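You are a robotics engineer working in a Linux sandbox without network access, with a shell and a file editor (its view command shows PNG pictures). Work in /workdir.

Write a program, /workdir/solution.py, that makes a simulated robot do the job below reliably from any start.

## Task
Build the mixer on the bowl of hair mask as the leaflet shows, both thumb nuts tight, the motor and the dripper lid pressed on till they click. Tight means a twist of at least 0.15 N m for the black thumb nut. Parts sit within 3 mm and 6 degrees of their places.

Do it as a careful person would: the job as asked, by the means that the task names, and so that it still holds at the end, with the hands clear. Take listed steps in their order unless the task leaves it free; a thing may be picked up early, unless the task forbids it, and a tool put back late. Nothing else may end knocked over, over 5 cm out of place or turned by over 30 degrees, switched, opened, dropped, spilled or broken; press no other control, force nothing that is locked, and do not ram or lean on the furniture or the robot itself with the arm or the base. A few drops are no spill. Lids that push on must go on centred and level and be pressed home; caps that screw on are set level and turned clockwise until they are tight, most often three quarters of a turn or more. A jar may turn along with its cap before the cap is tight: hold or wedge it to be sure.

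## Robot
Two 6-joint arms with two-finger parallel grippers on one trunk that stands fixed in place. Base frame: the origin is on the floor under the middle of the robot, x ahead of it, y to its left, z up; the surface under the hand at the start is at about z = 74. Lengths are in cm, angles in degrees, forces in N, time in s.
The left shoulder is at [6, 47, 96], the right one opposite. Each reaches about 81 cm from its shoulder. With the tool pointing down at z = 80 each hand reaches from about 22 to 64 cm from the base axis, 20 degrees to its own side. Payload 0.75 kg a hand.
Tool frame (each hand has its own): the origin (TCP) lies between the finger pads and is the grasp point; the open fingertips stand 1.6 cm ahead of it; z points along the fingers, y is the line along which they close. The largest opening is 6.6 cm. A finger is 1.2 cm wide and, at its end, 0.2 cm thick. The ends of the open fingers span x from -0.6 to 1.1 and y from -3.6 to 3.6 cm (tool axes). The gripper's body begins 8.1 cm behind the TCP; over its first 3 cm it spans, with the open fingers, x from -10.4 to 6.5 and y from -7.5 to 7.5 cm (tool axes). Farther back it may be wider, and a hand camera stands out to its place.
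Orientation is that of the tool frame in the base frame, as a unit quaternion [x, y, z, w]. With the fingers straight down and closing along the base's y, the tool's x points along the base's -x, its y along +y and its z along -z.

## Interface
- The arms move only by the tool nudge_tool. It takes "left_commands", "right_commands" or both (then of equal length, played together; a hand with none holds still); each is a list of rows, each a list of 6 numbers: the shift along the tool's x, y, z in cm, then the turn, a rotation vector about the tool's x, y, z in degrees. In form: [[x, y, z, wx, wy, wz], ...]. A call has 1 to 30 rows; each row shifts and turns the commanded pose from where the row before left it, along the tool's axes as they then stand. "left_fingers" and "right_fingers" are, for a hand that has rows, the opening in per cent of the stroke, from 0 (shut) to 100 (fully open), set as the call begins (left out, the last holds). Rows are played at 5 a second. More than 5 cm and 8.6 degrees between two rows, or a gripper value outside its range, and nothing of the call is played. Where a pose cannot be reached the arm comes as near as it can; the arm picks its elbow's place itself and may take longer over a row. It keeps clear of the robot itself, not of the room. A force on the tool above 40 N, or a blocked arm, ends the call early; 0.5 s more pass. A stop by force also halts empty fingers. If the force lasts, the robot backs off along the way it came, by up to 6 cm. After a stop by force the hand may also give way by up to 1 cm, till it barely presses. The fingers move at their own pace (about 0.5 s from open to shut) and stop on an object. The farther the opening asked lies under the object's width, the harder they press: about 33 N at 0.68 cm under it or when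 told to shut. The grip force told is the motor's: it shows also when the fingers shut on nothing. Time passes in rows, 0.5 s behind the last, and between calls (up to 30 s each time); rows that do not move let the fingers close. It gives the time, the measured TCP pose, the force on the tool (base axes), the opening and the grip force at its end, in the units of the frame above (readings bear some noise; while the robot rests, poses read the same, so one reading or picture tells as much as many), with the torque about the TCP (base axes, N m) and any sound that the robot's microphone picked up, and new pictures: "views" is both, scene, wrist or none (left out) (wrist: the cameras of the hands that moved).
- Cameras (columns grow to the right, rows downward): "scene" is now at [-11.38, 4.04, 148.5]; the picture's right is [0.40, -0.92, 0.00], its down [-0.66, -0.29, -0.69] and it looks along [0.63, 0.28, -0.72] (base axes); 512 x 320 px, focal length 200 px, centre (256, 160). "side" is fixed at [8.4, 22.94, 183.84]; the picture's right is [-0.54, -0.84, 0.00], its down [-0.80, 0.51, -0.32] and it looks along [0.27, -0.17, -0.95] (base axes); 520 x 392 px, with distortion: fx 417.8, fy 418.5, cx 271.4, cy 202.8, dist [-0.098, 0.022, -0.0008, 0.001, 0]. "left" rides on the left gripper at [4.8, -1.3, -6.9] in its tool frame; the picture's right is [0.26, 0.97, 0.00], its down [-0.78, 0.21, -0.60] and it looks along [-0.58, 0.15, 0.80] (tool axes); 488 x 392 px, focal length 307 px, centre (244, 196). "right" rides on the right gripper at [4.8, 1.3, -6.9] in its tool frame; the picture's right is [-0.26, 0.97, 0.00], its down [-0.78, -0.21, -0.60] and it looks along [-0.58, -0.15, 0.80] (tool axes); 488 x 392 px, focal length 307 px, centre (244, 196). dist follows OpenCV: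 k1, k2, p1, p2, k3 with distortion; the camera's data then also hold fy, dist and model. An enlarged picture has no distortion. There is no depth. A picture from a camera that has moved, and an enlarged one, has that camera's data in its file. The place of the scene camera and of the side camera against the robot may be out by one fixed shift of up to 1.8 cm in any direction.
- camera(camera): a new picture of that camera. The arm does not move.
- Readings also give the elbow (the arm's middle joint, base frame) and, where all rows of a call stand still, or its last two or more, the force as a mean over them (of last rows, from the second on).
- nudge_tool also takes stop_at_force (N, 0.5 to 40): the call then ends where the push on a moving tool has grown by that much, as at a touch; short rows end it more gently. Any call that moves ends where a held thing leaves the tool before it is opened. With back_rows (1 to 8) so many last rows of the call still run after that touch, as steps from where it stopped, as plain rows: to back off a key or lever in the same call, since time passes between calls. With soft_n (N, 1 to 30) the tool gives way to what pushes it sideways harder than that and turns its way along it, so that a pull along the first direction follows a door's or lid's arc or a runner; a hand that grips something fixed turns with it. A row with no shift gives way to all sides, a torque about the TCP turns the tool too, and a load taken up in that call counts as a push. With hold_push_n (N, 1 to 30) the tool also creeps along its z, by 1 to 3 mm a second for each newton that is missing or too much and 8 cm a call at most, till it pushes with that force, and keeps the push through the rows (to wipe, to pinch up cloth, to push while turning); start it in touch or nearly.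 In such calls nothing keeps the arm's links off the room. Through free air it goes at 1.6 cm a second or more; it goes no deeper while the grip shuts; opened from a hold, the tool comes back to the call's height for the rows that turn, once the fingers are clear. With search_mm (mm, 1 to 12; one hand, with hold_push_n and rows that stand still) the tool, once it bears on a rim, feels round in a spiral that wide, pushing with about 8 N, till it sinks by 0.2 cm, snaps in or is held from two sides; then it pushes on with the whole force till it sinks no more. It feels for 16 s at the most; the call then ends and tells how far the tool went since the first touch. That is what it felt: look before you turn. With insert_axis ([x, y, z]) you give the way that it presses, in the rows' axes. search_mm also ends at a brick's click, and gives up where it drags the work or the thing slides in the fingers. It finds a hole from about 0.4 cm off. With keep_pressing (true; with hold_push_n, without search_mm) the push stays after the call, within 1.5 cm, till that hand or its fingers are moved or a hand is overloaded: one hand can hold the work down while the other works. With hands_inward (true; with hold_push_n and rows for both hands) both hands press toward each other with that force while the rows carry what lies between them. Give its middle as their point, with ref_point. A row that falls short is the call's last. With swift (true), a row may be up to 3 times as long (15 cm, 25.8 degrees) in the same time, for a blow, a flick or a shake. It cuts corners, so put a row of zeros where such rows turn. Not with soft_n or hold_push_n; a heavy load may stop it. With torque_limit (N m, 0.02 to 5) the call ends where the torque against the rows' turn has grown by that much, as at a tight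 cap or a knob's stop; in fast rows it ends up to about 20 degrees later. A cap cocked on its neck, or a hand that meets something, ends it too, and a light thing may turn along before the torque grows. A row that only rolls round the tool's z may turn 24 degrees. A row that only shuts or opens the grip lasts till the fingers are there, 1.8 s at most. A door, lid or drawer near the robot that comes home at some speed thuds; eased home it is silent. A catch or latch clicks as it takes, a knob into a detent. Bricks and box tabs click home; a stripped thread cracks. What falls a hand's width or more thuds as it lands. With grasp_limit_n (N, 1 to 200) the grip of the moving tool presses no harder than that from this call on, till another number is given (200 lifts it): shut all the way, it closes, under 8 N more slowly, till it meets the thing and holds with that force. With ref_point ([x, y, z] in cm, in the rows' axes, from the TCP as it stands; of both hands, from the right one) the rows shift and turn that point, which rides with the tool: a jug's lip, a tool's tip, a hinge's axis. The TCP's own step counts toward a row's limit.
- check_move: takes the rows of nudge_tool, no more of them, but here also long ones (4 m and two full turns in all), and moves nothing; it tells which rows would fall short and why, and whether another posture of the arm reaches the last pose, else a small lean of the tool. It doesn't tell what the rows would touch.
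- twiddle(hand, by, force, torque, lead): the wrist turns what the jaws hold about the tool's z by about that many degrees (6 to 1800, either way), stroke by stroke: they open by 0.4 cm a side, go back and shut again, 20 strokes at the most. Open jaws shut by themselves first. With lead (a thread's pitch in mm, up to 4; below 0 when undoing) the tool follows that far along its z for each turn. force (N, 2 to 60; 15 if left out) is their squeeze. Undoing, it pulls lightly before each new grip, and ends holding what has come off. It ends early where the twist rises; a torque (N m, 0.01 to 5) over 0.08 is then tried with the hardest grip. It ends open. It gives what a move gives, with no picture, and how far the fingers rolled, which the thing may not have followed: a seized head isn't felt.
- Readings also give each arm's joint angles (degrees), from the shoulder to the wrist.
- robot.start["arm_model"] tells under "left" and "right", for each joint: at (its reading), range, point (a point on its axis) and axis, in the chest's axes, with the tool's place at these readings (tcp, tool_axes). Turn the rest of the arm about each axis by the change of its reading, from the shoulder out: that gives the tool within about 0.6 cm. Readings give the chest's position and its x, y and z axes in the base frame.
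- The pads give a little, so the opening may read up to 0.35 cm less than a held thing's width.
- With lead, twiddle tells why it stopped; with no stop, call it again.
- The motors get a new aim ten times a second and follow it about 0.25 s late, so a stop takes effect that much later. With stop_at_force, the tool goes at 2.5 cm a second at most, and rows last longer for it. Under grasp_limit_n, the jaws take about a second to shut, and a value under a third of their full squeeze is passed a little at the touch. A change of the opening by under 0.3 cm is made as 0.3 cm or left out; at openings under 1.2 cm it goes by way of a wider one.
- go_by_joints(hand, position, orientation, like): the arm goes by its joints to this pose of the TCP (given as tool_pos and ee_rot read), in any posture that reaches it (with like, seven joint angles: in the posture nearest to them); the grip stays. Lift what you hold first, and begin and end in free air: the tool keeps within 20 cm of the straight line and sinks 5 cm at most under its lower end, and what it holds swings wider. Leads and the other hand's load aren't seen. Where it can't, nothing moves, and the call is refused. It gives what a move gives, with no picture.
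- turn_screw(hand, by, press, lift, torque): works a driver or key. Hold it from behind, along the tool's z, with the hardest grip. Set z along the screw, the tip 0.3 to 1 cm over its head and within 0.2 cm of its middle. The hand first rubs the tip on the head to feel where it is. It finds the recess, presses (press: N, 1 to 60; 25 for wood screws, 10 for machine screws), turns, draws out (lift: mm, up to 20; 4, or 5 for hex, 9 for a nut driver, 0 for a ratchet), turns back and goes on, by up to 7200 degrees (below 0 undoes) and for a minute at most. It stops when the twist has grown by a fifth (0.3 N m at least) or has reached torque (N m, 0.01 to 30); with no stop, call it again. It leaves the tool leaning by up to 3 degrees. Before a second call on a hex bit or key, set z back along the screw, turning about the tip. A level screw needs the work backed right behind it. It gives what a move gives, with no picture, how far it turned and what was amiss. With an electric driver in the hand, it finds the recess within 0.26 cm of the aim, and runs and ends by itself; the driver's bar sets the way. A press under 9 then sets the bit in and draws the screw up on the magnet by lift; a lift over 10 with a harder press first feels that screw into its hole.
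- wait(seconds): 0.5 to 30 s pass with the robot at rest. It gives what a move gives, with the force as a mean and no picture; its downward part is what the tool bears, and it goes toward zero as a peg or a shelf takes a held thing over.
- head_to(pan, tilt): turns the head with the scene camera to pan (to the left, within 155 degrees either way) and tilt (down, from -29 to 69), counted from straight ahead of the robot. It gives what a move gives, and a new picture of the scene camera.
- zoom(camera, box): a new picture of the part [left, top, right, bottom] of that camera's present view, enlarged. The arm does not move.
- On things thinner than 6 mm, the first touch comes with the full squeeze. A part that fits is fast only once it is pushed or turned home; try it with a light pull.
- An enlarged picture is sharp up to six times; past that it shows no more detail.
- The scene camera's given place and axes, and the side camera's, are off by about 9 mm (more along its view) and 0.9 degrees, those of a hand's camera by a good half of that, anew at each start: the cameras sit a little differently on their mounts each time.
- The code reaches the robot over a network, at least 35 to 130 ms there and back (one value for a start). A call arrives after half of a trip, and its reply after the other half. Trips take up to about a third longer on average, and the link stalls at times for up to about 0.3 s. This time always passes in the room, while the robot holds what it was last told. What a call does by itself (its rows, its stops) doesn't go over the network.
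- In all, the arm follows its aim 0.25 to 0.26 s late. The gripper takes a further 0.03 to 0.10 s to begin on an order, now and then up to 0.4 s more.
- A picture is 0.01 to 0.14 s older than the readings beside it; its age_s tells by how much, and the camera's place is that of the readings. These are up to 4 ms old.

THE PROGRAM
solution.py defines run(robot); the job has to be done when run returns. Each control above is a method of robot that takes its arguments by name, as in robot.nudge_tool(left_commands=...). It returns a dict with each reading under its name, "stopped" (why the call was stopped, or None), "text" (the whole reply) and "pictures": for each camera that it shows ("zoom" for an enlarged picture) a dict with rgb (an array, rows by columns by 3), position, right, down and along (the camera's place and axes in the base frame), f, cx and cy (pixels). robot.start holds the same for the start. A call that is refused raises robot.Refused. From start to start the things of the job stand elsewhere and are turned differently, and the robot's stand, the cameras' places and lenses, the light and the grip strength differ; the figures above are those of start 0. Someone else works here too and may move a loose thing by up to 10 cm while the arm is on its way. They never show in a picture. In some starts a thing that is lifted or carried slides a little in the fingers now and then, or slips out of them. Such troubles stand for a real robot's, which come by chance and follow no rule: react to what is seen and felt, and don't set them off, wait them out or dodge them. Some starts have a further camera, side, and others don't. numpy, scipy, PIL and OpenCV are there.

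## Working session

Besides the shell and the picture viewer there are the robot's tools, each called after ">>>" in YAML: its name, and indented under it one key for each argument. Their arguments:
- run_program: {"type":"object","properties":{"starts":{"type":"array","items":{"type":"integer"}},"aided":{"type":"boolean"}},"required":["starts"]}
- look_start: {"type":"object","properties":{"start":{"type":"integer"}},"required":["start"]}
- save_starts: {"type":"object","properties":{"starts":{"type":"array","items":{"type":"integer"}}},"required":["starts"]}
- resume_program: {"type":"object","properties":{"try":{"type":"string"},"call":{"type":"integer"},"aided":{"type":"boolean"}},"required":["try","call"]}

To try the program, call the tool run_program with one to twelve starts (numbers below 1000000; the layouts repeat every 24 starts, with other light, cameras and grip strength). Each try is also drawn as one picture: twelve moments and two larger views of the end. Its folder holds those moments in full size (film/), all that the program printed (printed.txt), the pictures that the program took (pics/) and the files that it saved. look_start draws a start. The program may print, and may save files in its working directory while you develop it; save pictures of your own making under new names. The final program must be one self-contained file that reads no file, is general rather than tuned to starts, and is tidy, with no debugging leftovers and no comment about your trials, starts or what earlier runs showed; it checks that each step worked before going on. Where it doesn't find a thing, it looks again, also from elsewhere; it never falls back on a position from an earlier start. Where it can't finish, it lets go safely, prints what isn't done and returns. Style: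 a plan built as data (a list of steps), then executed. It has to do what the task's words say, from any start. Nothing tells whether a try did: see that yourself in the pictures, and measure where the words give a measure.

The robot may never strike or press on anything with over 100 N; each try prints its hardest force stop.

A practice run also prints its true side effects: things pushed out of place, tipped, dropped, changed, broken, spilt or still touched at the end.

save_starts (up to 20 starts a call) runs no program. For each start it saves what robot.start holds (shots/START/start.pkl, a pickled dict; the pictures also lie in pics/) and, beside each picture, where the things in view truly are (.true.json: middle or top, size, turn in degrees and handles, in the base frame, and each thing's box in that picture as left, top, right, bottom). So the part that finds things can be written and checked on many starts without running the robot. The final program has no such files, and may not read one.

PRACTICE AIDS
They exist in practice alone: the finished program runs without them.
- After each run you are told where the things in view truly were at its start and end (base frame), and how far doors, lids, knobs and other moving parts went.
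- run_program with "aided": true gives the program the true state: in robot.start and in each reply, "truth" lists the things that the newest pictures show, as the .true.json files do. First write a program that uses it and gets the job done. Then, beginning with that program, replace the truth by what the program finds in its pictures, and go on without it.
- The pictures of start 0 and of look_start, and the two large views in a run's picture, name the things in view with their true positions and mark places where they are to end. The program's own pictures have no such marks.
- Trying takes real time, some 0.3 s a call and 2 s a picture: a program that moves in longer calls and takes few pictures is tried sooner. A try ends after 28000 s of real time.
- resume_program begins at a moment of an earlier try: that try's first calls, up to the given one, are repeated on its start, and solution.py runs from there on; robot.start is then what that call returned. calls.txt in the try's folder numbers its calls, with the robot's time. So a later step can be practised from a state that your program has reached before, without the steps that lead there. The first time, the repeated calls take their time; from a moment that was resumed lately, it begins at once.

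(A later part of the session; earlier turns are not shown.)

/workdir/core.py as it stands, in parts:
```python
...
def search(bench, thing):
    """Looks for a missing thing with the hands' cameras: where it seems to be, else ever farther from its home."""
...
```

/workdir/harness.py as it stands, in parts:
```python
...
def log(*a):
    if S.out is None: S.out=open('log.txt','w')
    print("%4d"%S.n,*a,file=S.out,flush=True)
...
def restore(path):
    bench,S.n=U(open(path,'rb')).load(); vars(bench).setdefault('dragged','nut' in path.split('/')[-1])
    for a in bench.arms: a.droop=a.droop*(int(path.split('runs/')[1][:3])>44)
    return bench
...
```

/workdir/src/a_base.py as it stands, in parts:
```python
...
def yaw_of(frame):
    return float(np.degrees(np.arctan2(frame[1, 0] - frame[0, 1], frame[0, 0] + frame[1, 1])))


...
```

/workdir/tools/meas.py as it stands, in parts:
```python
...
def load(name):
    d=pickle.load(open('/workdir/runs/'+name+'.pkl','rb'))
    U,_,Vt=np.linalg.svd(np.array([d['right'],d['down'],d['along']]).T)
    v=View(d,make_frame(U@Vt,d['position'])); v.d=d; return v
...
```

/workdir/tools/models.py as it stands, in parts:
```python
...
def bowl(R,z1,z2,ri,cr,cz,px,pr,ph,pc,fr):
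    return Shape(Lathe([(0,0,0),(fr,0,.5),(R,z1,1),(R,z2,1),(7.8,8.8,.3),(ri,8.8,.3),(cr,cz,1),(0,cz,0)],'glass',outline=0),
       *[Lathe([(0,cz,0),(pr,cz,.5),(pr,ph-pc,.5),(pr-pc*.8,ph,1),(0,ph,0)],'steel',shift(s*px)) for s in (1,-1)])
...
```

```bash
cd /workdir; cat src/f_arm.py; cat src/a_base.py | head -70; cat tools/ed.py; cat tools/res.sh; cat tools/mis.sh
```

```text
# ---------------------------------------------------------------- an arm

LOWEST = np.array([-100.0, -60.0, 20.0, -168.0, 12.0, -168.0])
HIGHEST = np.array([150.0, 69.6, 150.0, 168.0, 123.0, 168.0])
FRICTION = np.array([0.135, 0.2, 0.15, 0.15, 0.16, 0.135])   # degrees by which each joint trails its aim
BINDING = np.array([0, 0.53, 0.53, 0, 0, 0])                 # and so much more for each degree that it sags
SAG = np.array([[0, 0.0097, 0, 0, 0, 0],                     # degrees to the centimetre of lever: of the elbow,
                [0, 0.0097, 0.0075, 0, 0, 0],                # the wrist
                [0, 0.0097, 0.0075, 0.044, 0.02, 0]])        # and the hand
STIFFNESS = np.array([43.0, 265.0, 227.0, 10.4, 37.0, 10.4])   # N m to the radian
FLANGE = shift(20) @ turn(1, 90)
UPPER_ARM = np.hypot(6, 30)
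REACH = 58.0   # from the shoulder to the wrist, with the elbow not quite straight
STILL = [0.0] * 6


def linkage(mirror, joints):
    """Frames of the six joints and of the tool, for one posture or a stack of them."""
    q = np.moveaxis(joints, -1, 0)
    waist = shift(6, -47 * mirror, 96) @ turn(2, mirror * q[0])
    shoulder = waist @ turn(1, q[1])
    elbow = shoulder @ shift(6, 0, 30) @ turn(1, q[2] - 90)
    forearm = elbow @ shift(30) @ turn(0, mirror * q[3])
    wrist = forearm @ turn(1, q[4])
    roll = wrist @ turn(0, mirror * q[5])
    return waist, shoulder, elbow, forearm, wrist, roll, roll @ FLANGE


def postures(mirror, tools):
    """Joint angles that give the tool frames. Where a frame is too far, the elbow comes out straight."""
    x, y, z = np.moveaxis(tools[..., :3, 3] - 20 * tools[..., :3, 2] - (6, -47 * mirror, 96), -1, 0)
    heading, span = np.degrees(np.arctan2(y, x)), np.sqrt(x * x + y * y + z * z)
    lift = np.degrees(np.arccos(np.clip((UPPER_ARM ** 2 + span ** 2 - 900) / (2 * UPPER_ARM * span), -1, 1)))
    fold = np.degrees(np.arccos(np.clip((UPPER_ARM ** 2 + 900 - span ** 2) / (60 * UPPER_ARM), -1, 1)))
    kink = np.degrees(np.arctan2(6, 30))
    shoulder, elbow = np.degrees(np.arctan2(np.hypot(x, y), z)) - lift - kink, 180 - fold + kink
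    rest = turn(1, 90 - shoulder - elbow) @ turn(2, -heading) @ tools @ turn(1, -90)
    forearm, roll = np.arctan2(rest[..., 1, 0], -rest[..., 2, 0]), np.arctan2(rest[..., 0, 1], rest[..., 0, 2])
    wrist = np.arccos(np.clip(rest[..., 0, 0], -1, 1))
    return np.stack([mirror * heading, shoulder, elbow, *np.degrees([mirror * forearm, wrist, mirror * roll])], -1)


def strain(joints):
    """How awkward each posture is; infinite beyond the joints' ranges or with the wrist at the trunk."""
    waist, shoulder, elbow = np.radians(np.moveaxis(joints[..., :3], -1, 0))
    wrist_x = 6 + np.cos(waist) * (6 * np.cos(shoulder) + 30 * np.sin(shoulder) + 30 * np.sin(shoulder + elbow))
    room = np.minimum(joints - LOWEST, HIGHEST - joints) / (20, 10, 25, 25, 22, 25)
    room = np.concatenate([room, (wrist_x[..., None] - 22.5) / 5], -1)
    cost = 2 * (np.maximum(1 - room, 0) ** 2).sum(-1) + (joints[..., 3] / 120) ** 2 + (joints[..., 5] / 400) ** 2
    return np.where(room.min(-1) > 0, cost, np.inf)


def overhang(joints):
    """How far the hand stands out to the side of the forearm, from 0 to 1. The more it does, the less true the readings are."""
    return abs(np.sin(np.radians(joints[3])) * np.sin(np.radians(joints[4]))) ** 3


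def camera_frame(picture):
    u, _, v = np.linalg.svd(np.array([picture["right"], picture["down"], picture["along"]], float).T)
    return make_frame(u @ v, picture["position"])


class Arm(Node):
    """An arm as the node of its true tool frame: its six unknowns are the errors of its joints' readings."""

    def __init__(self, robot, belief, side):
        self.robot, self.side, self.mirror = robot, side, 1 if side == "right" else -1
        self.belief, self.slot, self.errors = belief, belief.enrol(self), np.zeros(6)
        belief.reset(self, np.diag([1.0, 1.2, 1.2, 2.5, 2.0, 3.0]) ** 2)
        self.foot = shift(6, -47 * self.mirror, 96)
        self.parent = Node(belief, None, self.foot, doubt(0.2, 0.2))
        self.note(robot.start)
        self.aim, self.droop, self.load = self.joints.copy(), np.zeros(6), None
        self.adrift, self.heard, self.mate = True, "", None
        self.lens = inverse(linkage(self.mirror, self.joints)[-1]) @ camera_frame(robot.start["pictures"][side])
        self.camera = Node(belief, self, self.lens, doubt(0.4, 0.45))

    # where it is

    def note(self, reply):
        tool = make_frame(Rotation.from_quat(reply[self.side + "_ee_rot"]).as_matrix(), reply[self.side + "_tool_pos"])
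        self.joints, self.gap = postures(self.mirror, tool), float(reply[self.side + "_finger_gap"])
        self.reply = reply

    def note_picture(self, picture):
        self.joints = postures(self.mirror, camera_frame(picture) @ inverse(self.lens))

    def correct(self, change):
        self.errors = self.errors + change

    def links(self, joints):
        stand = self.parent.local @ inverse(self.foot)
        return [stand @ frame for frame in linkage(self.mirror, joints + self.errors)]

    def tool_at(self, joints):
        return self.links(joints)[-1]

    def solve(self, tools):
        return postures(self.mirror, self.foot @ inverse(self.parent.local) @ tools) - self.errors

    @property
    def frame(self):
        return self.tool_at(self.joints)

    @property
    def body(self):
        return hand_shape(round(self.gap, 1)), self.frame

    def hinges(self, joints):
        """The axes of the joints, and a point on each."""
        links = np.array(self.links(joints)[:6])
        sense = np.where([1, 0, 0, 1, 0, 1], self.mirror, 1)
        return links[np.arange(6), :3, [2, 1, 1, 0, 1, 0]] * sense[:, None], links[:, :3, 3]

    def own_motion(self, pivot):
        axes, points = self.hinges(self.joints)
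        return np.vstack([np.radians(cross(axes, pivot - points)).T, axes.T])

    def limb_balls(self, joints):
        """Balls along the upper arm and the forearm."""
        _, shoulder, elbow, wrist = (frame[..., None, :3, 3] for frame in self.links(joints)[:4])
        share = np.linspace(0, 1, 7)[:, None]
        middles = np.concatenate([shoulder + share * (elbow - shoulder), elbow + share * (wrist - elbow)], -2)
        return np.concatenate([middles, np.full(middles.shape[:-1] + (1,), 4.5)], -1)

    def raised(self, joints, height):
        """The posture with the tool so much higher, drawn in as far as the reach asks."""
        tool = shift(z=height) @ self.tool_at(joints)
        wrist = carry(tool, (0, 0, -20)) - self.foot[:3, 3]
        spare = np.sqrt(max(REACH ** 2 - wrist[2] ** 2, 1)) / length(wrist[:2])
        return self.solve(shift(*wrist[:2] * min(spare - 1, 0)) @ tool) if height else joints

    # how it moves

    def call(self, control, **arguments):
        reply = getattr(self.robot, control)(**arguments)
        self.heard += "".join(line for line in reply["text"].splitlines() if line.startswith("heard"))
        self.note(reply)
        self.mate.note(reply)
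        return reply

    def lead(self, joints, way=0.0):
        """The aim that brings the arm to rest in a posture, against its weight and the friction of joints that turn some way."""
        axes, points = self.hinges(joints)
        masses = np.array([points[2], points[4], carry(self.tool_at(joints), (0, 0, -10))])
        sag = (SAG * cross(axes, masses[:, None] - points)[..., 2]).sum(0)
        return joints + self.droop + sag + way * (FRICTION + BINDING * np.abs(sag))

    def rows(self, aims, pace):
        """Rows that lead the commanded pose through the aims, joint by joint in step."""
        corners = np.vstack([self.aim, aims])
        fine = np.vstack([np.linspace(a, b, 20, endpoint=False) for a, b in zip(corners, corners[1:])] + [corners[-1]])
        tools = linkage(self.mirror, fine)[-1]
        steps = inverse(tools[:-1]) @ tools[1:]
        effort = np.maximum.reduce([np.linalg.norm(steps[:, :3, 3], axis=1) / 3.5,
                                    np.linalg.norm(vector_of(steps[:, :3, :3]), axis=1) / 6.5,
                                    np.abs(np.diff(fine, axis=0)).max(1) / 12]) / pace
        done = np.r_[0, np.cumsum(effort + 1e-9)]
        share = np.linspace(0, 1, int(np.ceil(1.25 * done[-1])) + 1)[1:]
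        marks = (share - 0.25 * np.sin(2 * np.pi * share) / (2 * np.pi)) * done[-1]
        stops = np.array([np.interp(marks, done, column) for column in fine.T]).T
        tools = linkage(self.mirror, np.vstack([self.aim, stops]))[-1]
        steps = inverse(tools[:-1]) @ tools[1:]
        return np.c_[steps[:, :3, 3], vector_of(steps[:, :3, :3])].tolist()

    def play(self, rows, gap=None, **options):
        """Sends rows. Returns why they were cut short, if they were."""
        if gap is not None:
            options[self.side + "_fingers"] = float(np.clip(100 * gap / STROKE, 0, 100))
        for first in range(0, len(rows), 30):
            self.call("nudge_tool", **{self.side + "_commands": rows[first:first + 30]}, **options)
            if self.reply["stopped"]:
                return self.reply["stopped"]
        return None

    def send(self, aims, pace=1.0, rest=0, **options):
        stopped = self.play(self.rows(aims, pace) + [STILL] * rest, **options)
        self.aim = self.joints if stopped else np.array(aims[-1])
        self.adrift = self.adrift or bool(stopped)
        return stopped

    def follow(self, path, pace=1.0, rest=1, free=True, **options):
        """Goes through postures, with each joint's aim set ahead. In free air it learns what droop is left."""
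        start = at = self.joints
        aims, way = [np.clip(self.aim, self.lead(at, -1.0), self.lead(at, 1.0))], np.zeros(6)
        for joints in path:
            moving = np.abs(joints - at) > 0.04
            way = np.where(moving, np.sign(joints - at), way)
            if len(aims) == 1:
                aims.append(np.where(moving, self.lead(at, 0.8 * way), aims[0]))
            aims.append(np.where(moving, self.lead(joints, way), aims[-1]))
            at = np.where(moving, joints, at)
        stopped = self.send(aims[1:], pace, rest, **options)
        if not stopped and np.abs(at - self.joints).max() > 8:
            self.adrift, stopped = True, "fell short"
        if free and not stopped:
            miss = np.clip(at - self.joints, -0.6, 0.6)
            self.droop += np.where(np.abs(self.joints - start) > 0.1, 0.3, 0.25) * np.abs(way) * miss
        return stopped

    def line(self, goal):
        """Postures along the straight way from where the tool is to a goal frame."""
        start = self.frame
        way = difference(goal, start)
        count = int(max(length(way[:3]), length(way[3:]) / 5)) + 1
        return self.solve(np.array([nudged(start, way * k / count) for k in range(1, count + 1)]))

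    def glide(self, goal, pace=0.5, **options):
        return self.follow(self.line(goal), pace, **options)

    def settle(self, goal, point=(0, 0, 0), within=0.05, tries=3):
        """Corrects the pose until a point of the tool is over its place."""
        droop = self.droop.copy()
        for attempt in range(tries):
            miss = difference(goal, self.frame, point)
            if length(miss[:2]) < within and abs(miss[2]) < 3 * within and length(miss[3:]) < 16 * within:
                break
            self.glide(goal)
            if length(difference(goal, self.frame, point)[:3]) > (1.2 if attempt else 2.0):
                self.droop = droop
                self.relax()
                raise Mishap(f"the {self.side} hand is held up")

    def press(self, goal, way, force, point):
        """Aims at a goal, and so far beyond it that a blocked tool pushes along way with the force (N)."""
        joints = self.solve(goal)
        onward = self.solve(shift(*way) @ goal) - joints
        torque = np.degrees(self.own_motion(carry(self.frame, point))[:3].T) @ way * force / 100
        aim = self.lead(joints, np.sign(onward) * (np.abs(onward) > 0.1)) + np.degrees(torque / STIFFNESS)
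        return self.send([aim], 0.25, 1)

    def roll(self, degrees, step=24.0, **options):
        """Turns the hand about its own axis, clockwise for positive degrees."""
        count = int(np.ceil(abs(degrees) / step))
        stopped = self.play([[0, 0, 0, 0, 0, degrees / count]] * count, **options)
        self.aim = self.joints if stopped else self.aim + np.r_[0, 0, 0, 0, 0, self.mirror * degrees]
        self.adrift = self.adrift or bool(stopped)
        return stopped

    @property
    def rolled(self):
        return self.mirror * self.joints[5]

    def relax(self):
        return self.send([self.lead(self.joints)], 0.5)

    def anchor(self):
        """After a stop the commanded pose is not known exactly: sets it anew. For free air only."""
        if self.adrift:
            tool = linkage(self.mirror, self.joints)[-1]
            self.aim, self.adrift = self.joints, False
            with suppress(self.robot.Refused):
                self.call("go_by_joints", hand=self.side, like=np.insert(self.joints, 2, 0).tolist(),
                          position=tool[:3, 3].tolist(), orientation=Rotation.from_matrix(tool[:3, :3]).as_quat().tolist())

    @property
    def push(self):
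        """The upward force on the tool."""
        return self.reply[self.side + "_force"][2]

    @property
    def twist(self):
        """The torque against a clockwise turn of a hand that points down."""
        return self.reply[self.side + "_ft_torque"][2]

    @property
    def shut_on_nothing(self):
        return self.gap < 0.035

    def fingers(self, gap, **options):
        return self.play([STILL] * 3, gap, **options)


"""Builds the mixer on the bowl of hair mask.

Every part has a simple solid model. Its edges are fitted to the pictures, and one Kalman filter joins these
measurements with the errors of the arms and the cameras. The job is the list PLAN at the end of this file:
each step checks its own outcome, and after a mishap the hands get clear, look again and take the step anew.
"""

from collections import Counter
from contextlib import contextmanager, suppress
from dataclasses import dataclass, field
from functools import cache
from itertools import product

import cv2
import numpy as np
from scipy.spatial import ConvexHull, cKDTree
from scipy.spatial.transform import Rotation

cv2.setNumThreads(1)


class Mishap(Exception):
    """A step went wrong in a way that another try may mend."""


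class Lost(Mishap):
    """A thing is not where it was thought to be."""

    def __init__(self, thing):
        super().__init__(f"the {thing.kind.name} is not where it was thought to be")
        self.thing = thing


TROUBLES = (Mishap, ValueError, LookupError)   # a picture that shows nothing useful can also upset the arithmetic


# ---------------------------------------------------------------- frames (cm, degrees)

UP = np.array([0.0, 0.0, 1.0])
TABLE_Z = 74.0
BOARD_Z = 74.8
ALOFT = 81.0   # a loose part that lies higher than this lies on the mixer


def turn(axis, degrees):
    """Rotation about x, y or z (0, 1, 2) as a 4 x 4 frame; an array of angles gives a stack."""
    angle = np.radians(degrees)
    frame = np.zeros(np.shape(angle) + (4, 4))
    i, j = (axis + 1) % 3, (axis + 2) % 3
    frame[..., axis, axis] = frame[..., 3, 3] = 1
    frame[..., i, i] = frame[..., j, j] = np.cos(angle)
    frame[..., j, i] = np.sin(angle)
    frame[..., i, j] = -np.sin(angle)
    return frame


def shift(x=0.0, y=0.0, z=0.0):
    frame = np.eye(4)
    frame[:3, 3] = x, y, z
    return frame


def make_frame(rotation, position):
    frame = np.eye(4)
    frame[:3, :3], frame[:3, 3] = rotation, position
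    return frame


def inverse(frame):
    return np.linalg.inv(frame)
def edit(p,*pairs):
    p='/workdir/'+p; s=open(p).read()
    for a,b in pairs:
        assert s.count(a)==1,(p,s.count(a),a); s=s.replace(a,b)
    open(p,'w').write(s)
def between(p,a,b,new):
    p='/workdir/'+p; s=open(p).read(); i=s.index(a); j=s.index(b,i) if b else len(s)
    open(p,'w').write(s[:i]+new+s[j:])
#!/bin/bash
# res.sh checkpoint [upto]
cat > /workdir/solution.py <<F
import sys; sys.path.insert(0,'/workdir')
from harness import *
def run(robot): resume(robot,'$1',${2:-None})
F
#!/bin/bash
for d in /workdir/runs/$1_start*; do echo "== ${d##*_}: $(grep CHECKPOINT $d/log.txt | tail -1 | cut -c1-90)"; grep -e MISHAP -e Traceback $d/log.txt | sed 's/MISHAP //; s/is not where it was thought to be/LOST/; s/ the / /g' | awk '{n=$1; $1=""; if($0==p){c++} else {if(p)printf "%s%s%s;", pn, p, (c>1?" x"c:""); p=$0; pn=n; c=1}} END{printf "%s%s%s\n", pn, p, (c>1?" x"c:"")}' | cut -c1-${W:-900}; done
```

```bash
cd /workdir; grep -n "def bottom" -A4 src/b_solids.py; grep -n "def distance" -A12 src/b_solids.py | tail -30; grep -n "\[:, 2\].min()" src/*.py; grep -n "sightings(" src/*.py harness.py tools/*.py | cut -c1-170; grep -n "^NUT\|^STEADY\|^COVER\|^LID" -A3 src/c_parts.py
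```

```text
206:    def bottom(self, frame):
207-        return carry(frame, self.hull)[:, 2].min()
208-
209-
210-def depth_along(bodies, eye, rays):
119-    def hit(self, eye, rays):
120-        begin, (enter, leave) = super().hit(eye, rays), self.cavity.span(eye, rays)
--
123:    def distance(self, points):
124-        return np.maximum(super().distance(points), -self.cavity.distance(points))
125-
126-
127-class Trace:
128-    """Edges without a body: a closed line of corners on a face that looks up (1) or down (-1)."""
129-
130-    colour = None
131-
132-    def __init__(self, outline, z, weight=1.0, facing=1):
133-        self.hull, self.weight, self.facing = np.c_[outline, np.full(len(outline), z)], weight, facing
134-
135-    def edges(self, eye, spacing):
--
203:    def distance(self, points):
204-        return np.min([solid.distance(points) for solid in self.solids], axis=0)
205-
206-    def bottom(self, frame):
207-        return carry(frame, self.hull)[:, 2].min()
208-
209-
210-def depth_along(bodies, eye, rays):
211-    """How far each ray runs before it meets one of the (shape, frame) bodies."""
212-    depth = np.full(len(rays), np.inf)
213-    for shape, frame in bodies:
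214-        centre = carry(frame, shape.centre) - eye
215-        near = centre @ centre - np.maximum(rays @ centre, 0) ** 2 < shape.radius ** 2
src/b_solids.py:207:        return carry(frame, self.hull)[:, 2].min()
src/h_spot.py:20:        frame = shift(*-carry(frame, shape.centre)[:2], -carry(frame, shape.hull)[:, 2].min()) @ frame
src/h_table.py:70:                margin = 6 + 2.5 * np.sqrt(np.trace(unsure[:3, :3]) / 2) * WRIST_FOCUS / max(local[:, 2].min(), 4)
src/h_takestock.py:16:        return shift(*ray * (level - carry(frame, kind.shape.hull)[:, 2].min()) / ray[2]) @ frame
src/h_takestock.py:206:    inside, bottom = bench.over_board(corners), corners[:, 2].min()
src/j_hands.py:112:    bottom = min(carry(frame, shape.hull)[:, 2].min() for shape, frame in (thing.body, arm.body))
src/j_hands.py:127:    planned = carry(tool @ thing.local, kind.shape.hull)[:, 2].min()
src/j_hands.py:129:    arm.glide(shift(z=max(planned - carry(tool @ thing.local, kind.shape.hull)[:, 2].min(), 0)) @ tool, 0.2, free=False)
src/m_job.py:68:    seat = inverse(thing.frame) @ shift(*thing.centre[:2], corners[:, 2].min() + 0.5)
src/m_job.py:204:        fall = 0.0 if thing.root is bench.bowl else carry(thing.frame, thing.kind.shape.hull)[:, 2].min() - TABLE_Z
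src/h_spot.py:90:def sightings(view, kind, places, radius, guesses=(), count=10):
src/h_takestock.py:77:                found = sightings(view, thing.kind, [thing.centre], 2.0, [thing.frame], 3)
src/h_takestock.py:89:            held = [seen for seen in sightings(view, PIN, [], 0, holder) if seen.score > 0.35]
src/h_takestock.py:90:            found += held or sightings(view, kind, LEAFLET_PLACES if kind is LEAFLET else places, 0.6 * spacing)
src/h_takestock.py:221:        for seen in sightings(view, thing.kind, [thing.centre], 1.2, [thing.frame], 2):
tools/det.py:7:        c=sightings(v,k,[(x,y) for x in (72,88) for y in (0,16,32)] if k is LEAFLET else places,10,[res[0][1].frame@shift(6,11,1.1)] if k is PIN else [])
tools/det0.py:5:    for c in sightings(v,PEG_BOARD,places,11,6):
tools/det0.py:7:    L=sightings(v,LEAFLET,[np.array([x,y,TABLE_Z]) for x in (72,88) for y in (0,16,32)],11,6)
tools/feat.py:10:        for c in sightings(v,k,LEAFLET_PLACES if k is LEAFLET else places,9.6,count=8):
60:LID = Kind("lid", Shape(
61-    Lathe([(0, -1.27, 0), (7.3, -1.27, 0), (7.3, -0.45, 0), (8, -0.45, 0.5), (8, 0, 1), (0, 0, 0)], "cream"),
62-    *[Bore(x, y, 0, [(0.88, 0, 2), (0.79, 0.1, 2)]) for x, y in SHAFTS], Bore(*SPOUT, 0, [(0.82, 0, 2), (0.73, 0.1, 2)]),
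63-    *[post(x, y, 0, 0.6, 2.83, 0.3, 4.13, "cream") for x, y in STUDS], post(*DRIVE, 0, 0.8, 0.9, 0.4, 3.24, "cream")),
--
77:COVER = Kind("cover", Shape(
78-    Hollow(prism(HOUSING, 0, 3.26, "green"), prism(CHAMBER, -5, 2.9, None)),
79-    Lathe([(2.25, 3.26, 0.5), (2.585, 3.26, 0.5), (2.585, 4.8, 1), (2.25, 4.8, 1)], "green", shift(*DRIVE)),
80-    Trace(CHAMBER, 0, 1.0, -1), Trace(CHAMBER, 2.9, 0.3, -1),
--
84:NUT = Kind("thumb nut", Shape(
85-    Lathe([(0.328, 0.1, 0.5), (0.44, 0, 0.5), (0.717, 0, 1), (0.717, 0.706, 0.5), (0.98, 0.706, 0.3), (1.08, 0.81, 0.7),
86-           (1.08, 2.0, 1), (0.328, 2.0, 1)], "black")),
87-    bands=((1.09, 0.81, 2.0), (0.717, 0, 0.7)), finest=50, rests=(0, 90, 180))
--
120:STEADY = (*BOARDS, LEAFLET, BOWL)   # these stand flat on the table
121-STOCK = (*BOARDS, LEAFLET, BOWL, LID, COVER, MOTOR, DRIPPER, ORANGE, ORANGE, BLUE, PIN, CAP, NUT, NUT, BUSH, BUSH, BEATER, BEATER)
122-
123-TIP = 1.64
```

```bash
cd /workdir; grep -n "ASKEW\|CHECKPOINT lid" runs/058_start102/log.txt | cut -c1-200; for d in runs/058_start*; do echo $d $(grep ASKEW $d/log.txt | tail -1 | cut -c1-150); done; awk '$1>=680 && $1<=702' runs/058_start120/log.txt | grep -v "^ *[0-9]*   m " | cut -c1-200 | head -40
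```

```text
1015: 266 CHECKPOINT lid call 266 real 2310 cpu 642 robot 936.5
1785: 792 ASKEW -10.2 bowl 61.2 lid -129.0 [('mixer bowl', 54.0), ('bowl lid', -129.0)]
1801: 809 ASKEW 1.1 bowl 59.8 lid -119.1 [('mixer bowl', 54.0), ('bowl lid', -120.0)]
1802: 809 CHECKPOINT lid square on the bowl call 809 real 4474 cpu 791 robot 1883.8
2169:1100 ASKEW 3.2 bowl 58.8 lid -118.0 [('mixer bowl', 54.0), ('bowl lid', -118.0)]
2170:1100 CHECKPOINT lid still square call 1100 real 5137 cpu 839 robot 2367.6
runs/058_start101 993 ASKEW -0.1 bowl 67.4 lid -112.7 [('mixer bowl', 67.0), ('bowl lid', -113.0)]
runs/058_start102 1100 ASKEW 3.2 bowl 58.8 lid -118.0 [('mixer bowl', 54.0), ('bowl lid', -118.0)]
runs/058_start107 946 ASKEW -1.2 bowl -93.1 lid 85.7 [('mixer bowl', 87.0), ('bowl lid', 86.0)]
runs/058_start120
runs/058_start121 919 ASKEW -0.5 bowl 64.7 lid -115.8 [('mixer bowl', -116.0), ('bowl lid', -116.0)]
runs/058_start122 915 ASKEW -0.5 bowl 73.2 lid -107.3 [('mixer bowl', -111.0), ('bowl lid', -108.0)]
runs/058_start123 1184 ASKEW -2.1 bowl -30.4 lid 147.6 [('mixer bowl', 150.0), ('bowl lid', 148.0)]
runs/058_start127 1100 ASKEW 0.1 bowl 69.8 lid 69.9 [('mixer bowl', 67.0), ('bowl lid', 70.0)]
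runs/058_start128 1061 ASKEW -1.1 bowl 3.8 lid -177.3 [('mixer bowl', 3.0), ('bowl lid', -177.0)]
runs/058_start129 1009 ASKEW -0.1 bowl 9.8 lid -170.3 [('mixer bowl', -172.0), ('bowl lid', -171.0)]
runs/058_start135 1104 ASKEW 0.3 bowl -22.5 lid 157.8 [('mixer bowl', 157.0), ('bowl lid', 157.0)]
runs/058_start136
 680   nut off [0.62 0.71 1.64]
 681   nut off [0.39 0.58 1.85]
 681   nut off [0.39 0.58 1.85]
 682 MISHAP thumb nut 2: the thumb nut has missed its place
 683   fingers left 0 -> 2.01 32.8
 684 STEP thumb nut 2
 684  travel left [ 29.  30.  75.  -0.  78. -71.] short -0.2
 687 FIT left thumb nut 2 pitch 0
 690   settle [ 0.02 -0.07  0.08 -0.02 -0.22 -0.07]
 696   settle [ 0.18 -0.08  0.22 -0.31 -0.6  -0.  ]
 697    ! nudge_tool stopped in row 7 (left hand): the held thing left the tool; the commanded pose is now the measured one []
 697   nut off [0.75 0.65 0.67]
 697   nut off [0.75 0.65 0.67]
 697   sink to 0.62 at 0.65 aside [0. 0.] off [-0.29 -0.7   0.   -0.57 -0.35 -0.69] F [7.6, -4.2, 2.5] gap 0.0
 698   fingers left 6.6 -> 6.6 0.0
 699 MISHAP thumb nut 2: the thumb nut is not where it was thought to be
 700  travel left [-20. -15. 100.   0.  85.  90.] short -0.2
```

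```bash
cd /workdir; awk '$1>=778 && $1<=809' runs/058_start102/log.txt | grep -v "settle\|travel" | cut -c1-170 | head -50; grep -n "bowl.*true\|moved mixer" runs/058_start102/log.txt | cut -c1-170 | tail -8; grep "roll.*lid" runs/058_start102/log.txt | sed 's/\[[^]]*\]//g' | cut -c1-120 | tail -22
```

```text
 778    tighten at -148 T 0.29 F 14 ('l lid', [42.6, 24.8, 84.7], -129.0, 0)
 779    tighten at -146 T 0.28 F 10 ('l lid', [42.6, 24.8, 84.7], -129.0, 0)
 780     nuts on lid [-27, -45]
 780    tighten at -142 T 0.20 F 11 ('l lid', [42.6, 24.8, 84.7], -129.0, 0)
 781    tighten at -139 T 0.18 F 11 ('l lid', [42.6, 24.8, 84.7], -129.0, 0)
 784   fingers left 3.4 -> 3.46 0.0
 786   m l lid score 0.45 seen 101 step [ 0.27 -0.17  0.05  0.47 -0.2  -3.17] chi 9 true [-0.4   1.16  0.01] tilt 0.3/0
 786   m l bowl score 0.34 seen 19 step [ 0.01 -0.01  0.01  0.07 -0.    0.02] chi 0 true [-0.46  0.99 -0.01] tilt 0.2/0
 786   m l cover score 0.46 seen 206 step [ 0.02  0.01 -0.03 -0.5   0.21  0.16] chi 7 true [-0.42  1.19 -0.08] tilt 0.8/0
 786   m l blue gear score 0.43 seen 89 step [ 0.05  0.2  -0.33 -0.2  -0.06  0.02] chi 14 true [-0.33  1.21 -0.03] tilt 0.1/0
 787   m l thumb nut score 0.51 seen 215 step [ 0.05 -0.06  0.13 -0.54  0.06  0.21] chi 1 true [-0.43  1.14 -0.01] tilt 0.6/0
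 787 SEAT thumb nut [0.01 0.07 0.52]
 787 CHECKPOINT thumb nut 1 still tight call 787 real 4388 cpu 787 robot 1842.5
 787 STEP lid square on the bowl
 789   m l cover score 0.68 seen 255 step [-0.02 -0.04  0.02 -0.29 -0.2  -0.36] chi 2 true [-0.42  1.18 -0.09] tilt 0.5/0
 789   m l lid score 0.38 seen 176 step [ 0.   -0.    0.07  0.25  0.07 -0.04] chi 2 true [-0.39  1.15 -0.01] tilt 0.2/0
 789   m l thumb nut score 0.69 seen 190 step [ 0.01 -0.02  0.09 -0.04  0.27 -0.02] chi 1 true [-0.5   1.19 -0.03] tilt 0.4/0
 789   m l thumb nut score 0.52 seen 191 step [ 0.01 -0.03  0.04  0.04  0.15  0.07] chi 1 true [-0.44  1.11  0.01] tilt 0.6/0
 791   m l cover score 0.45 seen 239 step [-0.04  0.    0.08 -0.83 -0.13 -0.13] chi 18 true [-0.42  1.17 -0.08] tilt 0.3/0
 791   m l lid score 0.61 seen 149 step [ 0.05  0.07 -0.02  0.11  0.36  0.17] chi 7 true [-0.39  1.14 -0.01] tilt 0.2/0
 792   m l beater score 0.30 seen 115 step [ 0.   -0.07  0.01 -1.19 -1.32 -4.97] chi 2 true [-0.42  1.19 -0.02] tilt 1.4/1
 792   m l beater score 0.33 seen 40 step [  0.95  -0.72  -0.07   3.07   4.54 -28.06] chi 22 true [0.77 0.52 0.01] tilt 2.7/0
 792 ASKEW -10.2 bowl 61.2 lid -129.0 [('mixer bowl', 54.0), ('bowl lid', -129.0)]
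 795   m l cover score 0.60 seen 216 step [-0.04  0.09 -0.04  0.09 -0.05  0.08] chi 1 true [-0.43  1.18 -0.07] tilt 0.4/0
 800   fingers left 0 -> 5.12 33.1
 803   fingers left 6.2 -> 6.2 0.0
 806   m l cover score 0.62 seen 284 step [-0.16  0.15 -0.02 -0.39 -0.57 -0.26] chi 4 true [-0.42  1.17 -0.05] tilt 0.1/0
 806   m l lid score 0.41 seen 131 step [-0.01  0.02  0.07  0.05  0.2  -0.21] chi 2 true [-0.44  1.09  0.02] tilt 0.3/0
 806   m l thumb nut score 0.70 seen 200 step [-0.03 -0.02  0.03  0.16  0.14  0.01] chi 1 true [-0.39  1.13 -0.04] tilt 0.4/0
 806   m l thumb nut score 0.55 seen 201 step [-0.01 -0.01 -0.01  0.39 -0.12  0.02] chi 2 true [-0.38  1.09  0.04] tilt 0.4/0
 808   m l cover score 0.60 seen 221 step [ 0.15 -0.08 -0.07 -0.28 -0.44  0.21] chi 9 true [-0.42  1.17 -0.05] tilt 0.1/0
 808   m l lid score 0.62 seen 145 step [ 0.01 -0.03  0.    0.2   0.16  0.43] chi 6 true [-0.43  1.09  0.01] tilt 0.2/0
 809   m l beater score 0.36 seen 110 step [ 0.29 -0.64 -0.2  -1.32 -1.59 -0.99] chi 8 true [-0.46  1.1  -0.02] tilt 1.9/1
 809   m l beater score 0.32 seen 90 step [-0.08 -0.26 -0.13 -0.01  1.81 24.27] chi 6 true [-0.38  1.06 -0.01] tilt 1.6/2
 809 ASKEW 1.1 bowl 59.8 lid -119.1 [('mixer bowl', 54.0), ('bowl lid', -120.0)]
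 809 CHECKPOINT lid square on the bowl call 809 real 4474 cpu 791 robot 1883.8
 809 STEP motor
856: 140   m l bowl score 0.48 seen 120 step [ 0.06  0.01  0.1  -0.09  0.12 -0.01] chi 1 true [0.2  0.78 0.01] tilt 0.2/0
866: 155   m l bowl score 0.44 seen 318 step [-0.08 -0.1   0.04 -0.04 -0.06 -0.09] chi 3 true [0.17 0.74 0.01] tilt 0.2/0
875: 158   m l bowl score 0.54 seen 454 step [ 0.04  0.08  0.05 -0.11  0.11 -0.  ] chi 1 true [0.18 0.76 0.01] tilt 0.2/0
915: 179   m l bowl score 0.54 seen 438 step [ 0.01 -0.02  0.07 -0.01  0.11  0.  ] chi 0 true [0.18 0.75 0.01] tilt 0.2/0
948: 200   m l bowl score 0.69 seen 112 step [-0.04  0.25 -0.05  0.02 -0.05 -0.  ] chi 2 true [0.17 0.77 0.01] tilt 0.3/0
965: 227   m l bowl score 0.48 seen 266 step [-0.03 -0.08  0.04  0.33 -0.06  0.  ] chi 3 true [0.17 0.76 0.01] tilt 0.2/0
977: 230   m l bowl score 0.58 seen 380 step [-0.06 -0.11  0.11  0.03  0.08 -0.01] chi 1 true [0.17 0.77 0.01] tilt 0.3/0
1768: 786   m l bowl score 0.34 seen 19 step [ 0.01 -0.01  0.01  0.07 -0.    0.02] chi 0 true [-0.46  0.99 -0.01] tilt 0.2/0
 569   roll 314 at 155 T 0.00 F 10 ('l lid', , -119.0, 0) ('b nut', , -81.0, 0)
 585   roll 312 at 155 T 0.03 F 12 ('l lid', , -119.0, 0) ('b nut', , -32.0, 0)
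 594   roll 312 at 155 T -0.01 F 12 ('l lid', , -118.0, 0) ('b nut', , 18.0, 0)
 603   roll 312 at 156 T 0.06 F 10 ('l lid', , -118.0, 0) ('b nut', , 66.0, 0)
 610   roll 312 at 155 T 0.02 F 18 ('l lid', , -116.0, 0) ('b nut', , 116.0, 0)
 617   roll 312 at 155 T 0.00 F 15 ('l lid', , -116.0, 0) ('b nut', , 163.0, 0)
 626   roll 312 at 143 T -0.18 F -1 ('l lid', , -115.0, 0) ('b nut', , -132.0, 0)
 696   roll 312 at 156 T -0.01 F 11 ('l lid', , -122.0, 0) ('b nut', , -147.0, 0) ('b nut', , -101.0, 0)
 710   roll 312 at 156 T -0.01 F 8 ('l lid', , -122.0, 0) ('b nut', , -147.0, 0) ('b nut', , -52.0, 0)
 719   roll 312 at 155 T 0.01 F 9 ('l lid', , -122.0, 0) ('b nut', , -147.0, 0) ('b nut', , -4.0, 0)
 727   roll 312 at 155 T -0.03 F 12 ('l lid', , -121.0, 0) ('b nut', , -146.0, 0) ('b nut', , 46.0, 0)
 735   roll 312 at 155 T -0.02 F 12 ('l lid', , -120.0, 0) ('b nut', , -145.0, 0) ('b nut', , 94.0, 0)
 745   roll 312 at 155 T 0.11 F 9 ('l lid', , -120.0, 0) ('b nut', , -145.0, 0) ('b nut', , 142.0, 0)
 755   roll 312 at 149 T -0.16 F 0 ('l lid', , -120.0, 0) ('b nut', , -145.0, 0) ('b nut', , -156.0, 0)
```

```bash
cd /workdir; grep -n "wire beater\|mixer bowl\|bowl lid" runs/058_start102/printed.txt runs/058_start102/*.txt 2>/dev/null | cut -c1-200 | head -8; ls runs/058_start102 runs/058_start102/m | head -30; ls runs/058_start102/m | grep -i "079[0-9]\|080[0-9]\|109[0-9]\|1100"; python3 - <<'E'
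import json,glob
for s in (6,30,54,78,102):
    for f in glob.glob('/workdir/shots/%d/pics/*scene.true.json'%s):
        print(s,[(t['name'],t['centre'],t['yaw']) for t in json.load(open(f))['things'] if t['name']=='mixer bowl'])
E
```

```text
runs/058_start102/log.txt:1785: 792 ASKEW -10.2 bowl 61.2 lid -129.0 [('mixer bowl', 54.0), ('bowl lid', -129.0)]
runs/058_start102/log.txt:1801: 809 ASKEW 1.1 bowl 59.8 lid -119.1 [('mixer bowl', 54.0), ('bowl lid', -120.0)]
runs/058_start102/log.txt:2169:1100 ASKEW 3.2 bowl 58.8 lid -118.0 [('mixer bowl', 54.0), ('bowl lid', -118.0)]
runs/058_start102:
calls.txt
ck
film.png
log.txt
m
printed.txt
solution.py

runs/058_start102/m:
0037_boardwithholders.jpg
0037_boardwithpegs.jpg
0037_bowl.jpg
0037_cover.jpg
0037_lid.jpg
0037_motor.jpg
0056_boardwithholders.jpg
0056_boardwithpegs.jpg
0056_bowl.jpg
0056_cover.jpg
0056_lid.jpg
0056_motor.jpg
0075_bowl.jpg
0077_bowl.jpg
0082_beater.jpg
0098_bowl.jpg
0103_beater.jpg
0105_beater.jpg
0111_beater.jpg
0113_beater.jpg
0791_cover.jpg
0791_lid.jpg
0792_beater.jpg
0795_cover.jpg
0806_bluegear.jpg
0806_cover.jpg
0806_lid.jpg
0806_thumbnut.jpg
0808_cover.jpg
0808_lid.jpg
0809_beater.jpg
1094_dripperlid.jpg
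1095_drippin.jpg
1097_cover.jpg
1097_dripper.jpg
1097_dripperlid.jpg
1097_drippin.jpg
1097_lid.jpg
1097_motor.jpg
1097_thumbnut.jpg
1099_cover.jpg
1099_lid.jpg
1100_beater.jpg
6 [('mixer bowl', [42.4, 24.7, 78.4], 56.0)]
```

```bash
cd /workdir; cat > tools/askew.py <<'E'
import re,glob,sys
for pat in sys.argv[1:]:
  for d in sorted(glob.glob('/workdir/runs/%s_start*'%pat)):
    out=[]
    for l in open(d+'/log.txt'):
        m=re.search(r"ASKEW (\S+) bowl (\S+) lid (\S+) \[\('mixer bowl', (\S+)\), \('bowl lid', (\S+)\)\]",l)
        if m:
            a,b,c,tb,tl=map(float,m.groups()); w=lambda x:(x+90)%180-90
            out.append('%5.1f/%3d(b%d)'%(a,w(tl-tb),tb))
    if out: print(d[-12:],*out)
E
python3 tools/askew.py 053 054 055 058; grep -n "^SHAFTS\|^STUDS\|^DRIVE\|^SPOUT\|^PINS" src/c_parts.py; grep -n "^BEATER" -A8 src/c_parts.py; grep -n "^BOWL" -A6 src/c_parts.py
```

```text
/053_start40  -3.3/ -5(b-120)  -2.0/ -2(b-120)  -1.8/ -2(b-120)
/053_start49  -8.7/-10(b-107)   1.5/ -6(b-104)   0.6/ -6(b-104)
/053_start53  -7.7/ -9(b68)  -0.5/ -2(b68)   1.2/ -2(b68)
/053_start56 -12.0/-12(b3)  -2.3/  0(b3)  -2.1/  1(b3)
/053_start76  -8.5/-10(b76)  -1.8/ -1(b76)  -2.0/ -1(b76)
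/053_start78  -8.9/-11(b58)  -0.5/ -3(b58)
/053_start81 -10.2/-10(b-175)  -0.8/  1(b-175)  -0.2/  1(b-175)
/053_start82  -6.9/ -7(b-22)  -2.4/ -1(b-22)  -1.9/ -1(b-22)
/053_start83  -9.0/-11(b87)  -1.8/ -1(b87)  -2.9/ -3(b86)
/053_start84 -12.5/-10(b8)  -0.8/  1(b8)  -0.9/  2(b8)
/053_start86  -8.5/-10(b-177)  -1.4/ -2(b-177)  -3.6/ -3(b-177)
/053_start87 -12.0/-12(b158)  -1.9/  0(b158)  -0.6/  0(b158)
054_start103  -7.2/-10(b67)  -2.5/ -2(b67)  -1.4/ -3(b67)
054_start104  -9.7/-10(b-2)   0.6/  0(b-2)  -0.1/  0(b-2)
054_start109  -9.1/ -9(b-29)  -2.2/  0(b-29)  -1.5/  0(b-29)
054_start113 -11.2/-13(b-144)  -1.0/ -2(b-144)  -2.3/ -2(b-144)
054_start114 -10.6/-10(b60)   0.2/  0(b60)   0.3/  0(b60)
054_start115  -7.0/ -8(b130)  -2.9/ -1(b130)  -0.2/  2(b130)
/054_start78  -7.8/ -9(b57)  -0.6/ -1(b57)  -1.1/ -1(b57)
/054_start96  -8.9/-10(b-100)  -2.1/ -1(b-100)  -1.3/ -1(b-100)
/054_start97  -9.4/-10(b-114)  -1.0/ -1(b-114)  -1.4/ -1(b-114)
/054_start98 -11.3/ -9(b-102)   2.6/  2(b-102)  -1.7/  0(b-102)  -3.0/ -4(b-102)
055_start100  -9.6/-12(b82)  -1.8/ -2(b82)  -2.3/ -2(b82)
055_start105 -11.8/-10(b-177)  -0.9/  1(b-177)  -0.3/  1(b-177)
055_start106  -9.8/-11(b-20)  -3.9/ -1(b-20)   0.8/  2(b-20)   0.1/  2(b-20)
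055_start107  -7.8/ -8(b86)  -4.5/  0(b86)  13.9/  5(b86)  -0.7/ -9(b86)  -1.3/-10(b87)
055_start109  -9.1/-10(b-30)  -2.3/ -1(b-30)  -2.4/ -1(b-30)
055_start110  -8.6/-10(b-179)  -1.5/ -2(b-179)  -1.1/ -1(b-179)
055_start115  -9.8/-11(b130)  -2.8/ -1(b130)   1.5/  2(b130)  -1.6/ -1(b130)
/055_start98  -9.2/-11(b-102)   0.1/ -3(b-102)  -5.1/ -4(b-102)  -0.6/  0(b-101)
/055_start99 -12.4/-11(b147)  -0.5/  2(b147)  -1.4/  0(b147)
058_start101  -8.6/ -9(b67)   0.1/  0(b67)  -0.1/  0(b67)
058_start102 -10.2/ -3(b54)   1.1/  6(b54)   3.2/  8(b54)
058_start107  -9.9/-10(b87)   0.5/  1(b87)  -4.9/ -5(b87)  -1.2/ -1(b87)
058_start121  -9.9/ -9(b-116)  -0.3/  1(b-116)  -0.5/  0(b-116)
058_start122 -11.0/ -7(b-111)   0.5/  4(b-111)  -0.5/  3(b-111)
058_start123 -11.3/-12(b150)  -0.9/ -1(b150)  -2.1/ -2(b150)
058_start127  -7.9/ -5(b67)   0.4/  3(b67)   0.1/  3(b67)
058_start128 -11.0/-10(b3)  -0.7/  0(b3)  -1.1/  0(b3)
058_start129 -10.7/ -9(b-172)   0.0/  1(b-172)  -0.1/  1(b-172)
058_start135 -11.2/-12(b157)   0.9/  1(b157)   0.3/  0(b157)
39:SHAFTS = ((2.2, 0.0), (-2.2, 0.0))
40:STUDS = ((5.5, 0.4), (-5.5, 0.4))
41:DRIVE = (1.2, 3.72)
42:SPOUT = (0.0, -5.5)
46:PINS = [Lathe([(0, 2.13, 0), (0.3, 2.13, 1), (0.3, 3.52, 2), (0.14, 3.72, 3), (0, 3.72, 0)], "steel", shift(x, y), 2)
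54:BEATER = Kind("beater", Shape(
55-    Lathe([(0, 0, 0), (0.63, 0, 1), (0.63, 2.55, 0.5), (0.3, 3.03, 0.3), (0.3, 10.27, 1), (0.17, 10.4, 2), (0, 10.4, 0)],
56-          "steel"),
57-    *[rod(carry(turn(2, a), p), carry(turn(2, a), q), 0.095, "steel", 0.5)
58-      for a in (0, 90, 180, 270) for p, q in zip(WIRE, WIRE[1:])]),
59-    bands=((0.3, 6.4, 10.3),), period=90, stands=False, heft=0.05, rests=(0, 90, 101))
60-LID = Kind("lid", Shape(
61-    Lathe([(0, -1.27, 0), (7.3, -1.27, 0), (7.3, -0.45, 0), (8, -0.45, 0.5), (8, 0, 1), (0, 0, 0)], "cream"),
62-    *[Bore(x, y, 0, [(0.88, 0, 2), (0.79, 0.1, 2)]) for x, y in SHAFTS], Bore(*SPOUT, 0, [(0.82, 0, 2), (0.73, 0.1, 2)]),
49:BOWL = Kind("bowl", Shape(
50-    Lathe([(0, 0, 0), (6.3, 0, 0.5), (7.8, 8.0, 1), (7.8, 8.6, 1), (7.8, 8.8, 0.2), (7.4, 8.8, 0.2), (6.4, 1.5, 0), (0, 1.5, 0)],
51-          "glass", outline=0),
52-    Lathe([(0, 1.5, 0), (6.4, 1.5, 0), (6.54, 2.13, 1), (0, 2.13, 0)], "mask", outline=0), *PINS),
53-    period=180, keyed=True)
54-BEATER = Kind("beater", Shape(
55-    Lathe([(0, 0, 0), (0.63, 0, 1), (0.63, 2.55, 0.5), (0.3, 3.03, 0.3), (0.3, 10.27, 1), (0.17, 10.4, 2), (0, 10.4, 0)],
```

```bash
cd /workdir; cat > /tmp/ask2.py <<'E'
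import re,glob,sys,os
sys.path.insert(0,'/workdir')
from harness import *
w=lambda x:(x+90)%180-90
for pat in sys.argv[1:]:
  for d in sorted(glob.glob('/workdir/runs/%s_start*'%pat)):
    rows=[tuple(map(float,m.groups())) for l in open(d+'/log.txt') if (m:=re.search(r"ASKEW (\S+) bowl (\S+) lid (\S+) \[\('mixer bowl', (\S+)\), \('bowl lid', (\S+)\)\]",l))]
    if not rows or not os.path.exists(d+'/ck/lid.pkl'): continue
    ys=[]
    for ck in ('bowl within reach, with the beaters out of its way','lid','cover'):
        b=restore(d+'/ck/%s.pkl'%ck); ys.append(yaw_of(b.bowl.frame))
    a,bb,lid,tb,tl=rows[0]
    print(d[-12:],'before-true',*['%5.1f'%w(y-tb) for y in ys],'| lid-true %5.1f'%w(lid-tb),'| min-rule err %5.1f'%min(w(ys[0]-tb),w(lid-tb)+10.5),'| now err %5.1f'%w(bb-tb),'final %5.1f'%w(rows[-1][1]-rows[-1][3]))
E
cd /tmp && python3 /tmp/ask2.py 053 054 055 058
```

```text
/053_start40 before-true   1.3   1.7   2.6 | lid-true  -5.2 | min-rule err   1.3 | now err  -1.9 final  -0.7
/053_start49 before-true  -7.3  -6.7  -7.0 | lid-true  -9.6 | min-rule err  -7.3 | now err  -0.9 final  -6.3
/053_start53 before-true  -2.5  -2.8  -1.7 | lid-true  -8.9 | min-rule err  -2.5 | now err  -1.2 final  -1.8
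/053_start56 before-true   3.2   1.7   1.3 | lid-true -12.3 | min-rule err  -1.8 | now err  -0.2 final   2.9
/053_start76 before-true   0.6  -0.0  -0.4 | lid-true  -9.3 | min-rule err   0.6 | now err  -0.8 final   0.5
/053_start78 before-true  -0.2  -1.2  -1.3 | lid-true -11.3 | min-rule err  -0.8 | now err  -2.5 final  -2.6
/053_start81 before-true   2.2   1.9   2.9 | lid-true -10.4 | min-rule err   0.1 | now err  -0.2 final   1.3
/053_start82 before-true   1.2   0.9   1.2 | lid-true  -7.9 | min-rule err   1.2 | now err  -1.0 final   0.7
/053_start83 before-true   0.2  -0.0   0.3 | lid-true -10.8 | min-rule err  -0.3 | now err  -1.8 final  -0.1
/053_start84 before-true   1.3   1.0   1.5 | lid-true -10.4 | min-rule err   0.1 | now err   2.1 final   2.7
/053_start86 before-true   1.2   1.2   2.0 | lid-true  -9.6 | min-rule err   0.9 | now err  -1.1 final  -0.4
/053_start87 before-true   0.9   1.7   2.0 | lid-true -11.6 | min-rule err  -1.1 | now err   0.5 final   1.2
054_start103 before-true   0.0  -0.7  -0.7 | lid-true  -8.7 | min-rule err   0.0 | now err  -1.5 final  -0.3
054_start104 before-true   6.8   6.9   7.2 | lid-true  -9.9 | min-rule err   0.6 | now err  -0.2 final   0.1
054_start109 before-true   2.1   2.7   2.9 | lid-true  -7.9 | min-rule err   2.1 | now err   1.2 final   2.9
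054_start113 before-true  15.1  15.4  14.8 | lid-true -13.0 | min-rule err  -2.5 | now err  -1.8 final  -1.0
054_start114 before-true  -1.6  -1.4  -0.8 | lid-true  -9.9 | min-rule err  -1.6 | now err   0.6 final   0.3
054_start115 before-true  -0.3  -0.5  -0.0 | lid-true  -8.3 | min-rule err  -0.3 | now err  -1.3 final   1.3
/054_start78 before-true  -1.3  -1.0   0.1 | lid-true  -8.7 | min-rule err  -1.3 | now err  -0.9 final  -0.6
/054_start96 before-true   0.6   0.2   0.3 | lid-true  -9.9 | min-rule err   0.6 | now err  -1.0 final  -0.7
/054_start97 before-true  -0.7  -1.3  -0.1 | lid-true  -9.6 | min-rule err  -0.7 | now err  -0.2 final   0.0
/054_start98 before-true   2.5   2.2   4.0 | lid-true  -8.4 | min-rule err   2.1 | now err   2.9 final  -0.8
055_start100 before-true  -5.9  -6.1  -7.3 | lid-true -11.1 | min-rule err  -5.9 | now err  -1.4 final   0.0
055_start105 before-true   6.2   6.2   5.9 | lid-true -10.3 | min-rule err   0.2 | now err   1.5 final   2.3
055_start106 before-true   2.5   2.4   2.1 | lid-true -11.3 | min-rule err  -0.8 | now err  -1.4 final   1.1
055_start107 before-true   1.9   1.4   0.6 | lid-true  -8.1 | min-rule err   1.9 | now err  -0.3 final  -9.4
055_start109 before-true   2.6   3.1   2.9 | lid-true  -9.2 | min-rule err   1.3 | now err  -0.1 final   2.1
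055_start110 before-true   3.3   3.2   4.2 | lid-true  -9.6 | min-rule err   0.9 | now err  -1.0 final   0.0
055_start115 before-true  -0.1  -0.1  -0.1 | lid-true -10.3 | min-rule err  -0.1 | now err  -0.5 final   1.0
/055_start98 before-true   2.5   2.2   4.0 | lid-true -10.3 | min-rule err   0.2 | now err  -1.1 final   0.4
/055_start99 before-true   1.8   1.8   2.2 | lid-true -10.7 | min-rule err  -0.2 | now err   1.6 final   1.6
058_start101 before-true  -1.4  -1.0  -1.0 | lid-true  -8.5 | min-rule err  -1.4 | now err   0.2 final   0.4
058_start102 before-true   3.2   2.7   3.1 | lid-true  -3.0 | min-rule err   3.2 | now err   7.2 final   4.8
058_start107 before-true   0.4   0.4   0.5 | lid-true  -9.8 | min-rule err   0.4 | now err   0.1 final  -0.1
058_start121 before-true   1.2   1.1   1.8 | lid-true  -8.9 | min-rule err   1.2 | now err   1.0 final   0.7
058_start122 before-true  12.0  11.5  13.0 | lid-true  -5.6 | min-rule err   4.9 | now err   5.5 final   4.2
058_start123 before-true   0.3   0.6   0.8 | lid-true -12.1 | min-rule err  -1.6 | now err  -0.8 final  -0.4
058_start127 before-true   0.1  -0.0  -0.1 | lid-true  -4.6 | min-rule err   0.1 | now err   3.3 final   2.8
058_start128 before-true   2.5   2.4   2.4 | lid-true -10.8 | min-rule err  -0.3 | now err   0.2 final   0.8
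058_start129 before-true   1.8   2.8   3.3 | lid-true  -8.8 | min-rule err   1.7 | now err   1.9 final   1.8
058_start135 before-true   1.6   1.5   1.0 | lid-true -11.6 | min-rule err  -1.1 | now err  -0.4 final   0.5
```

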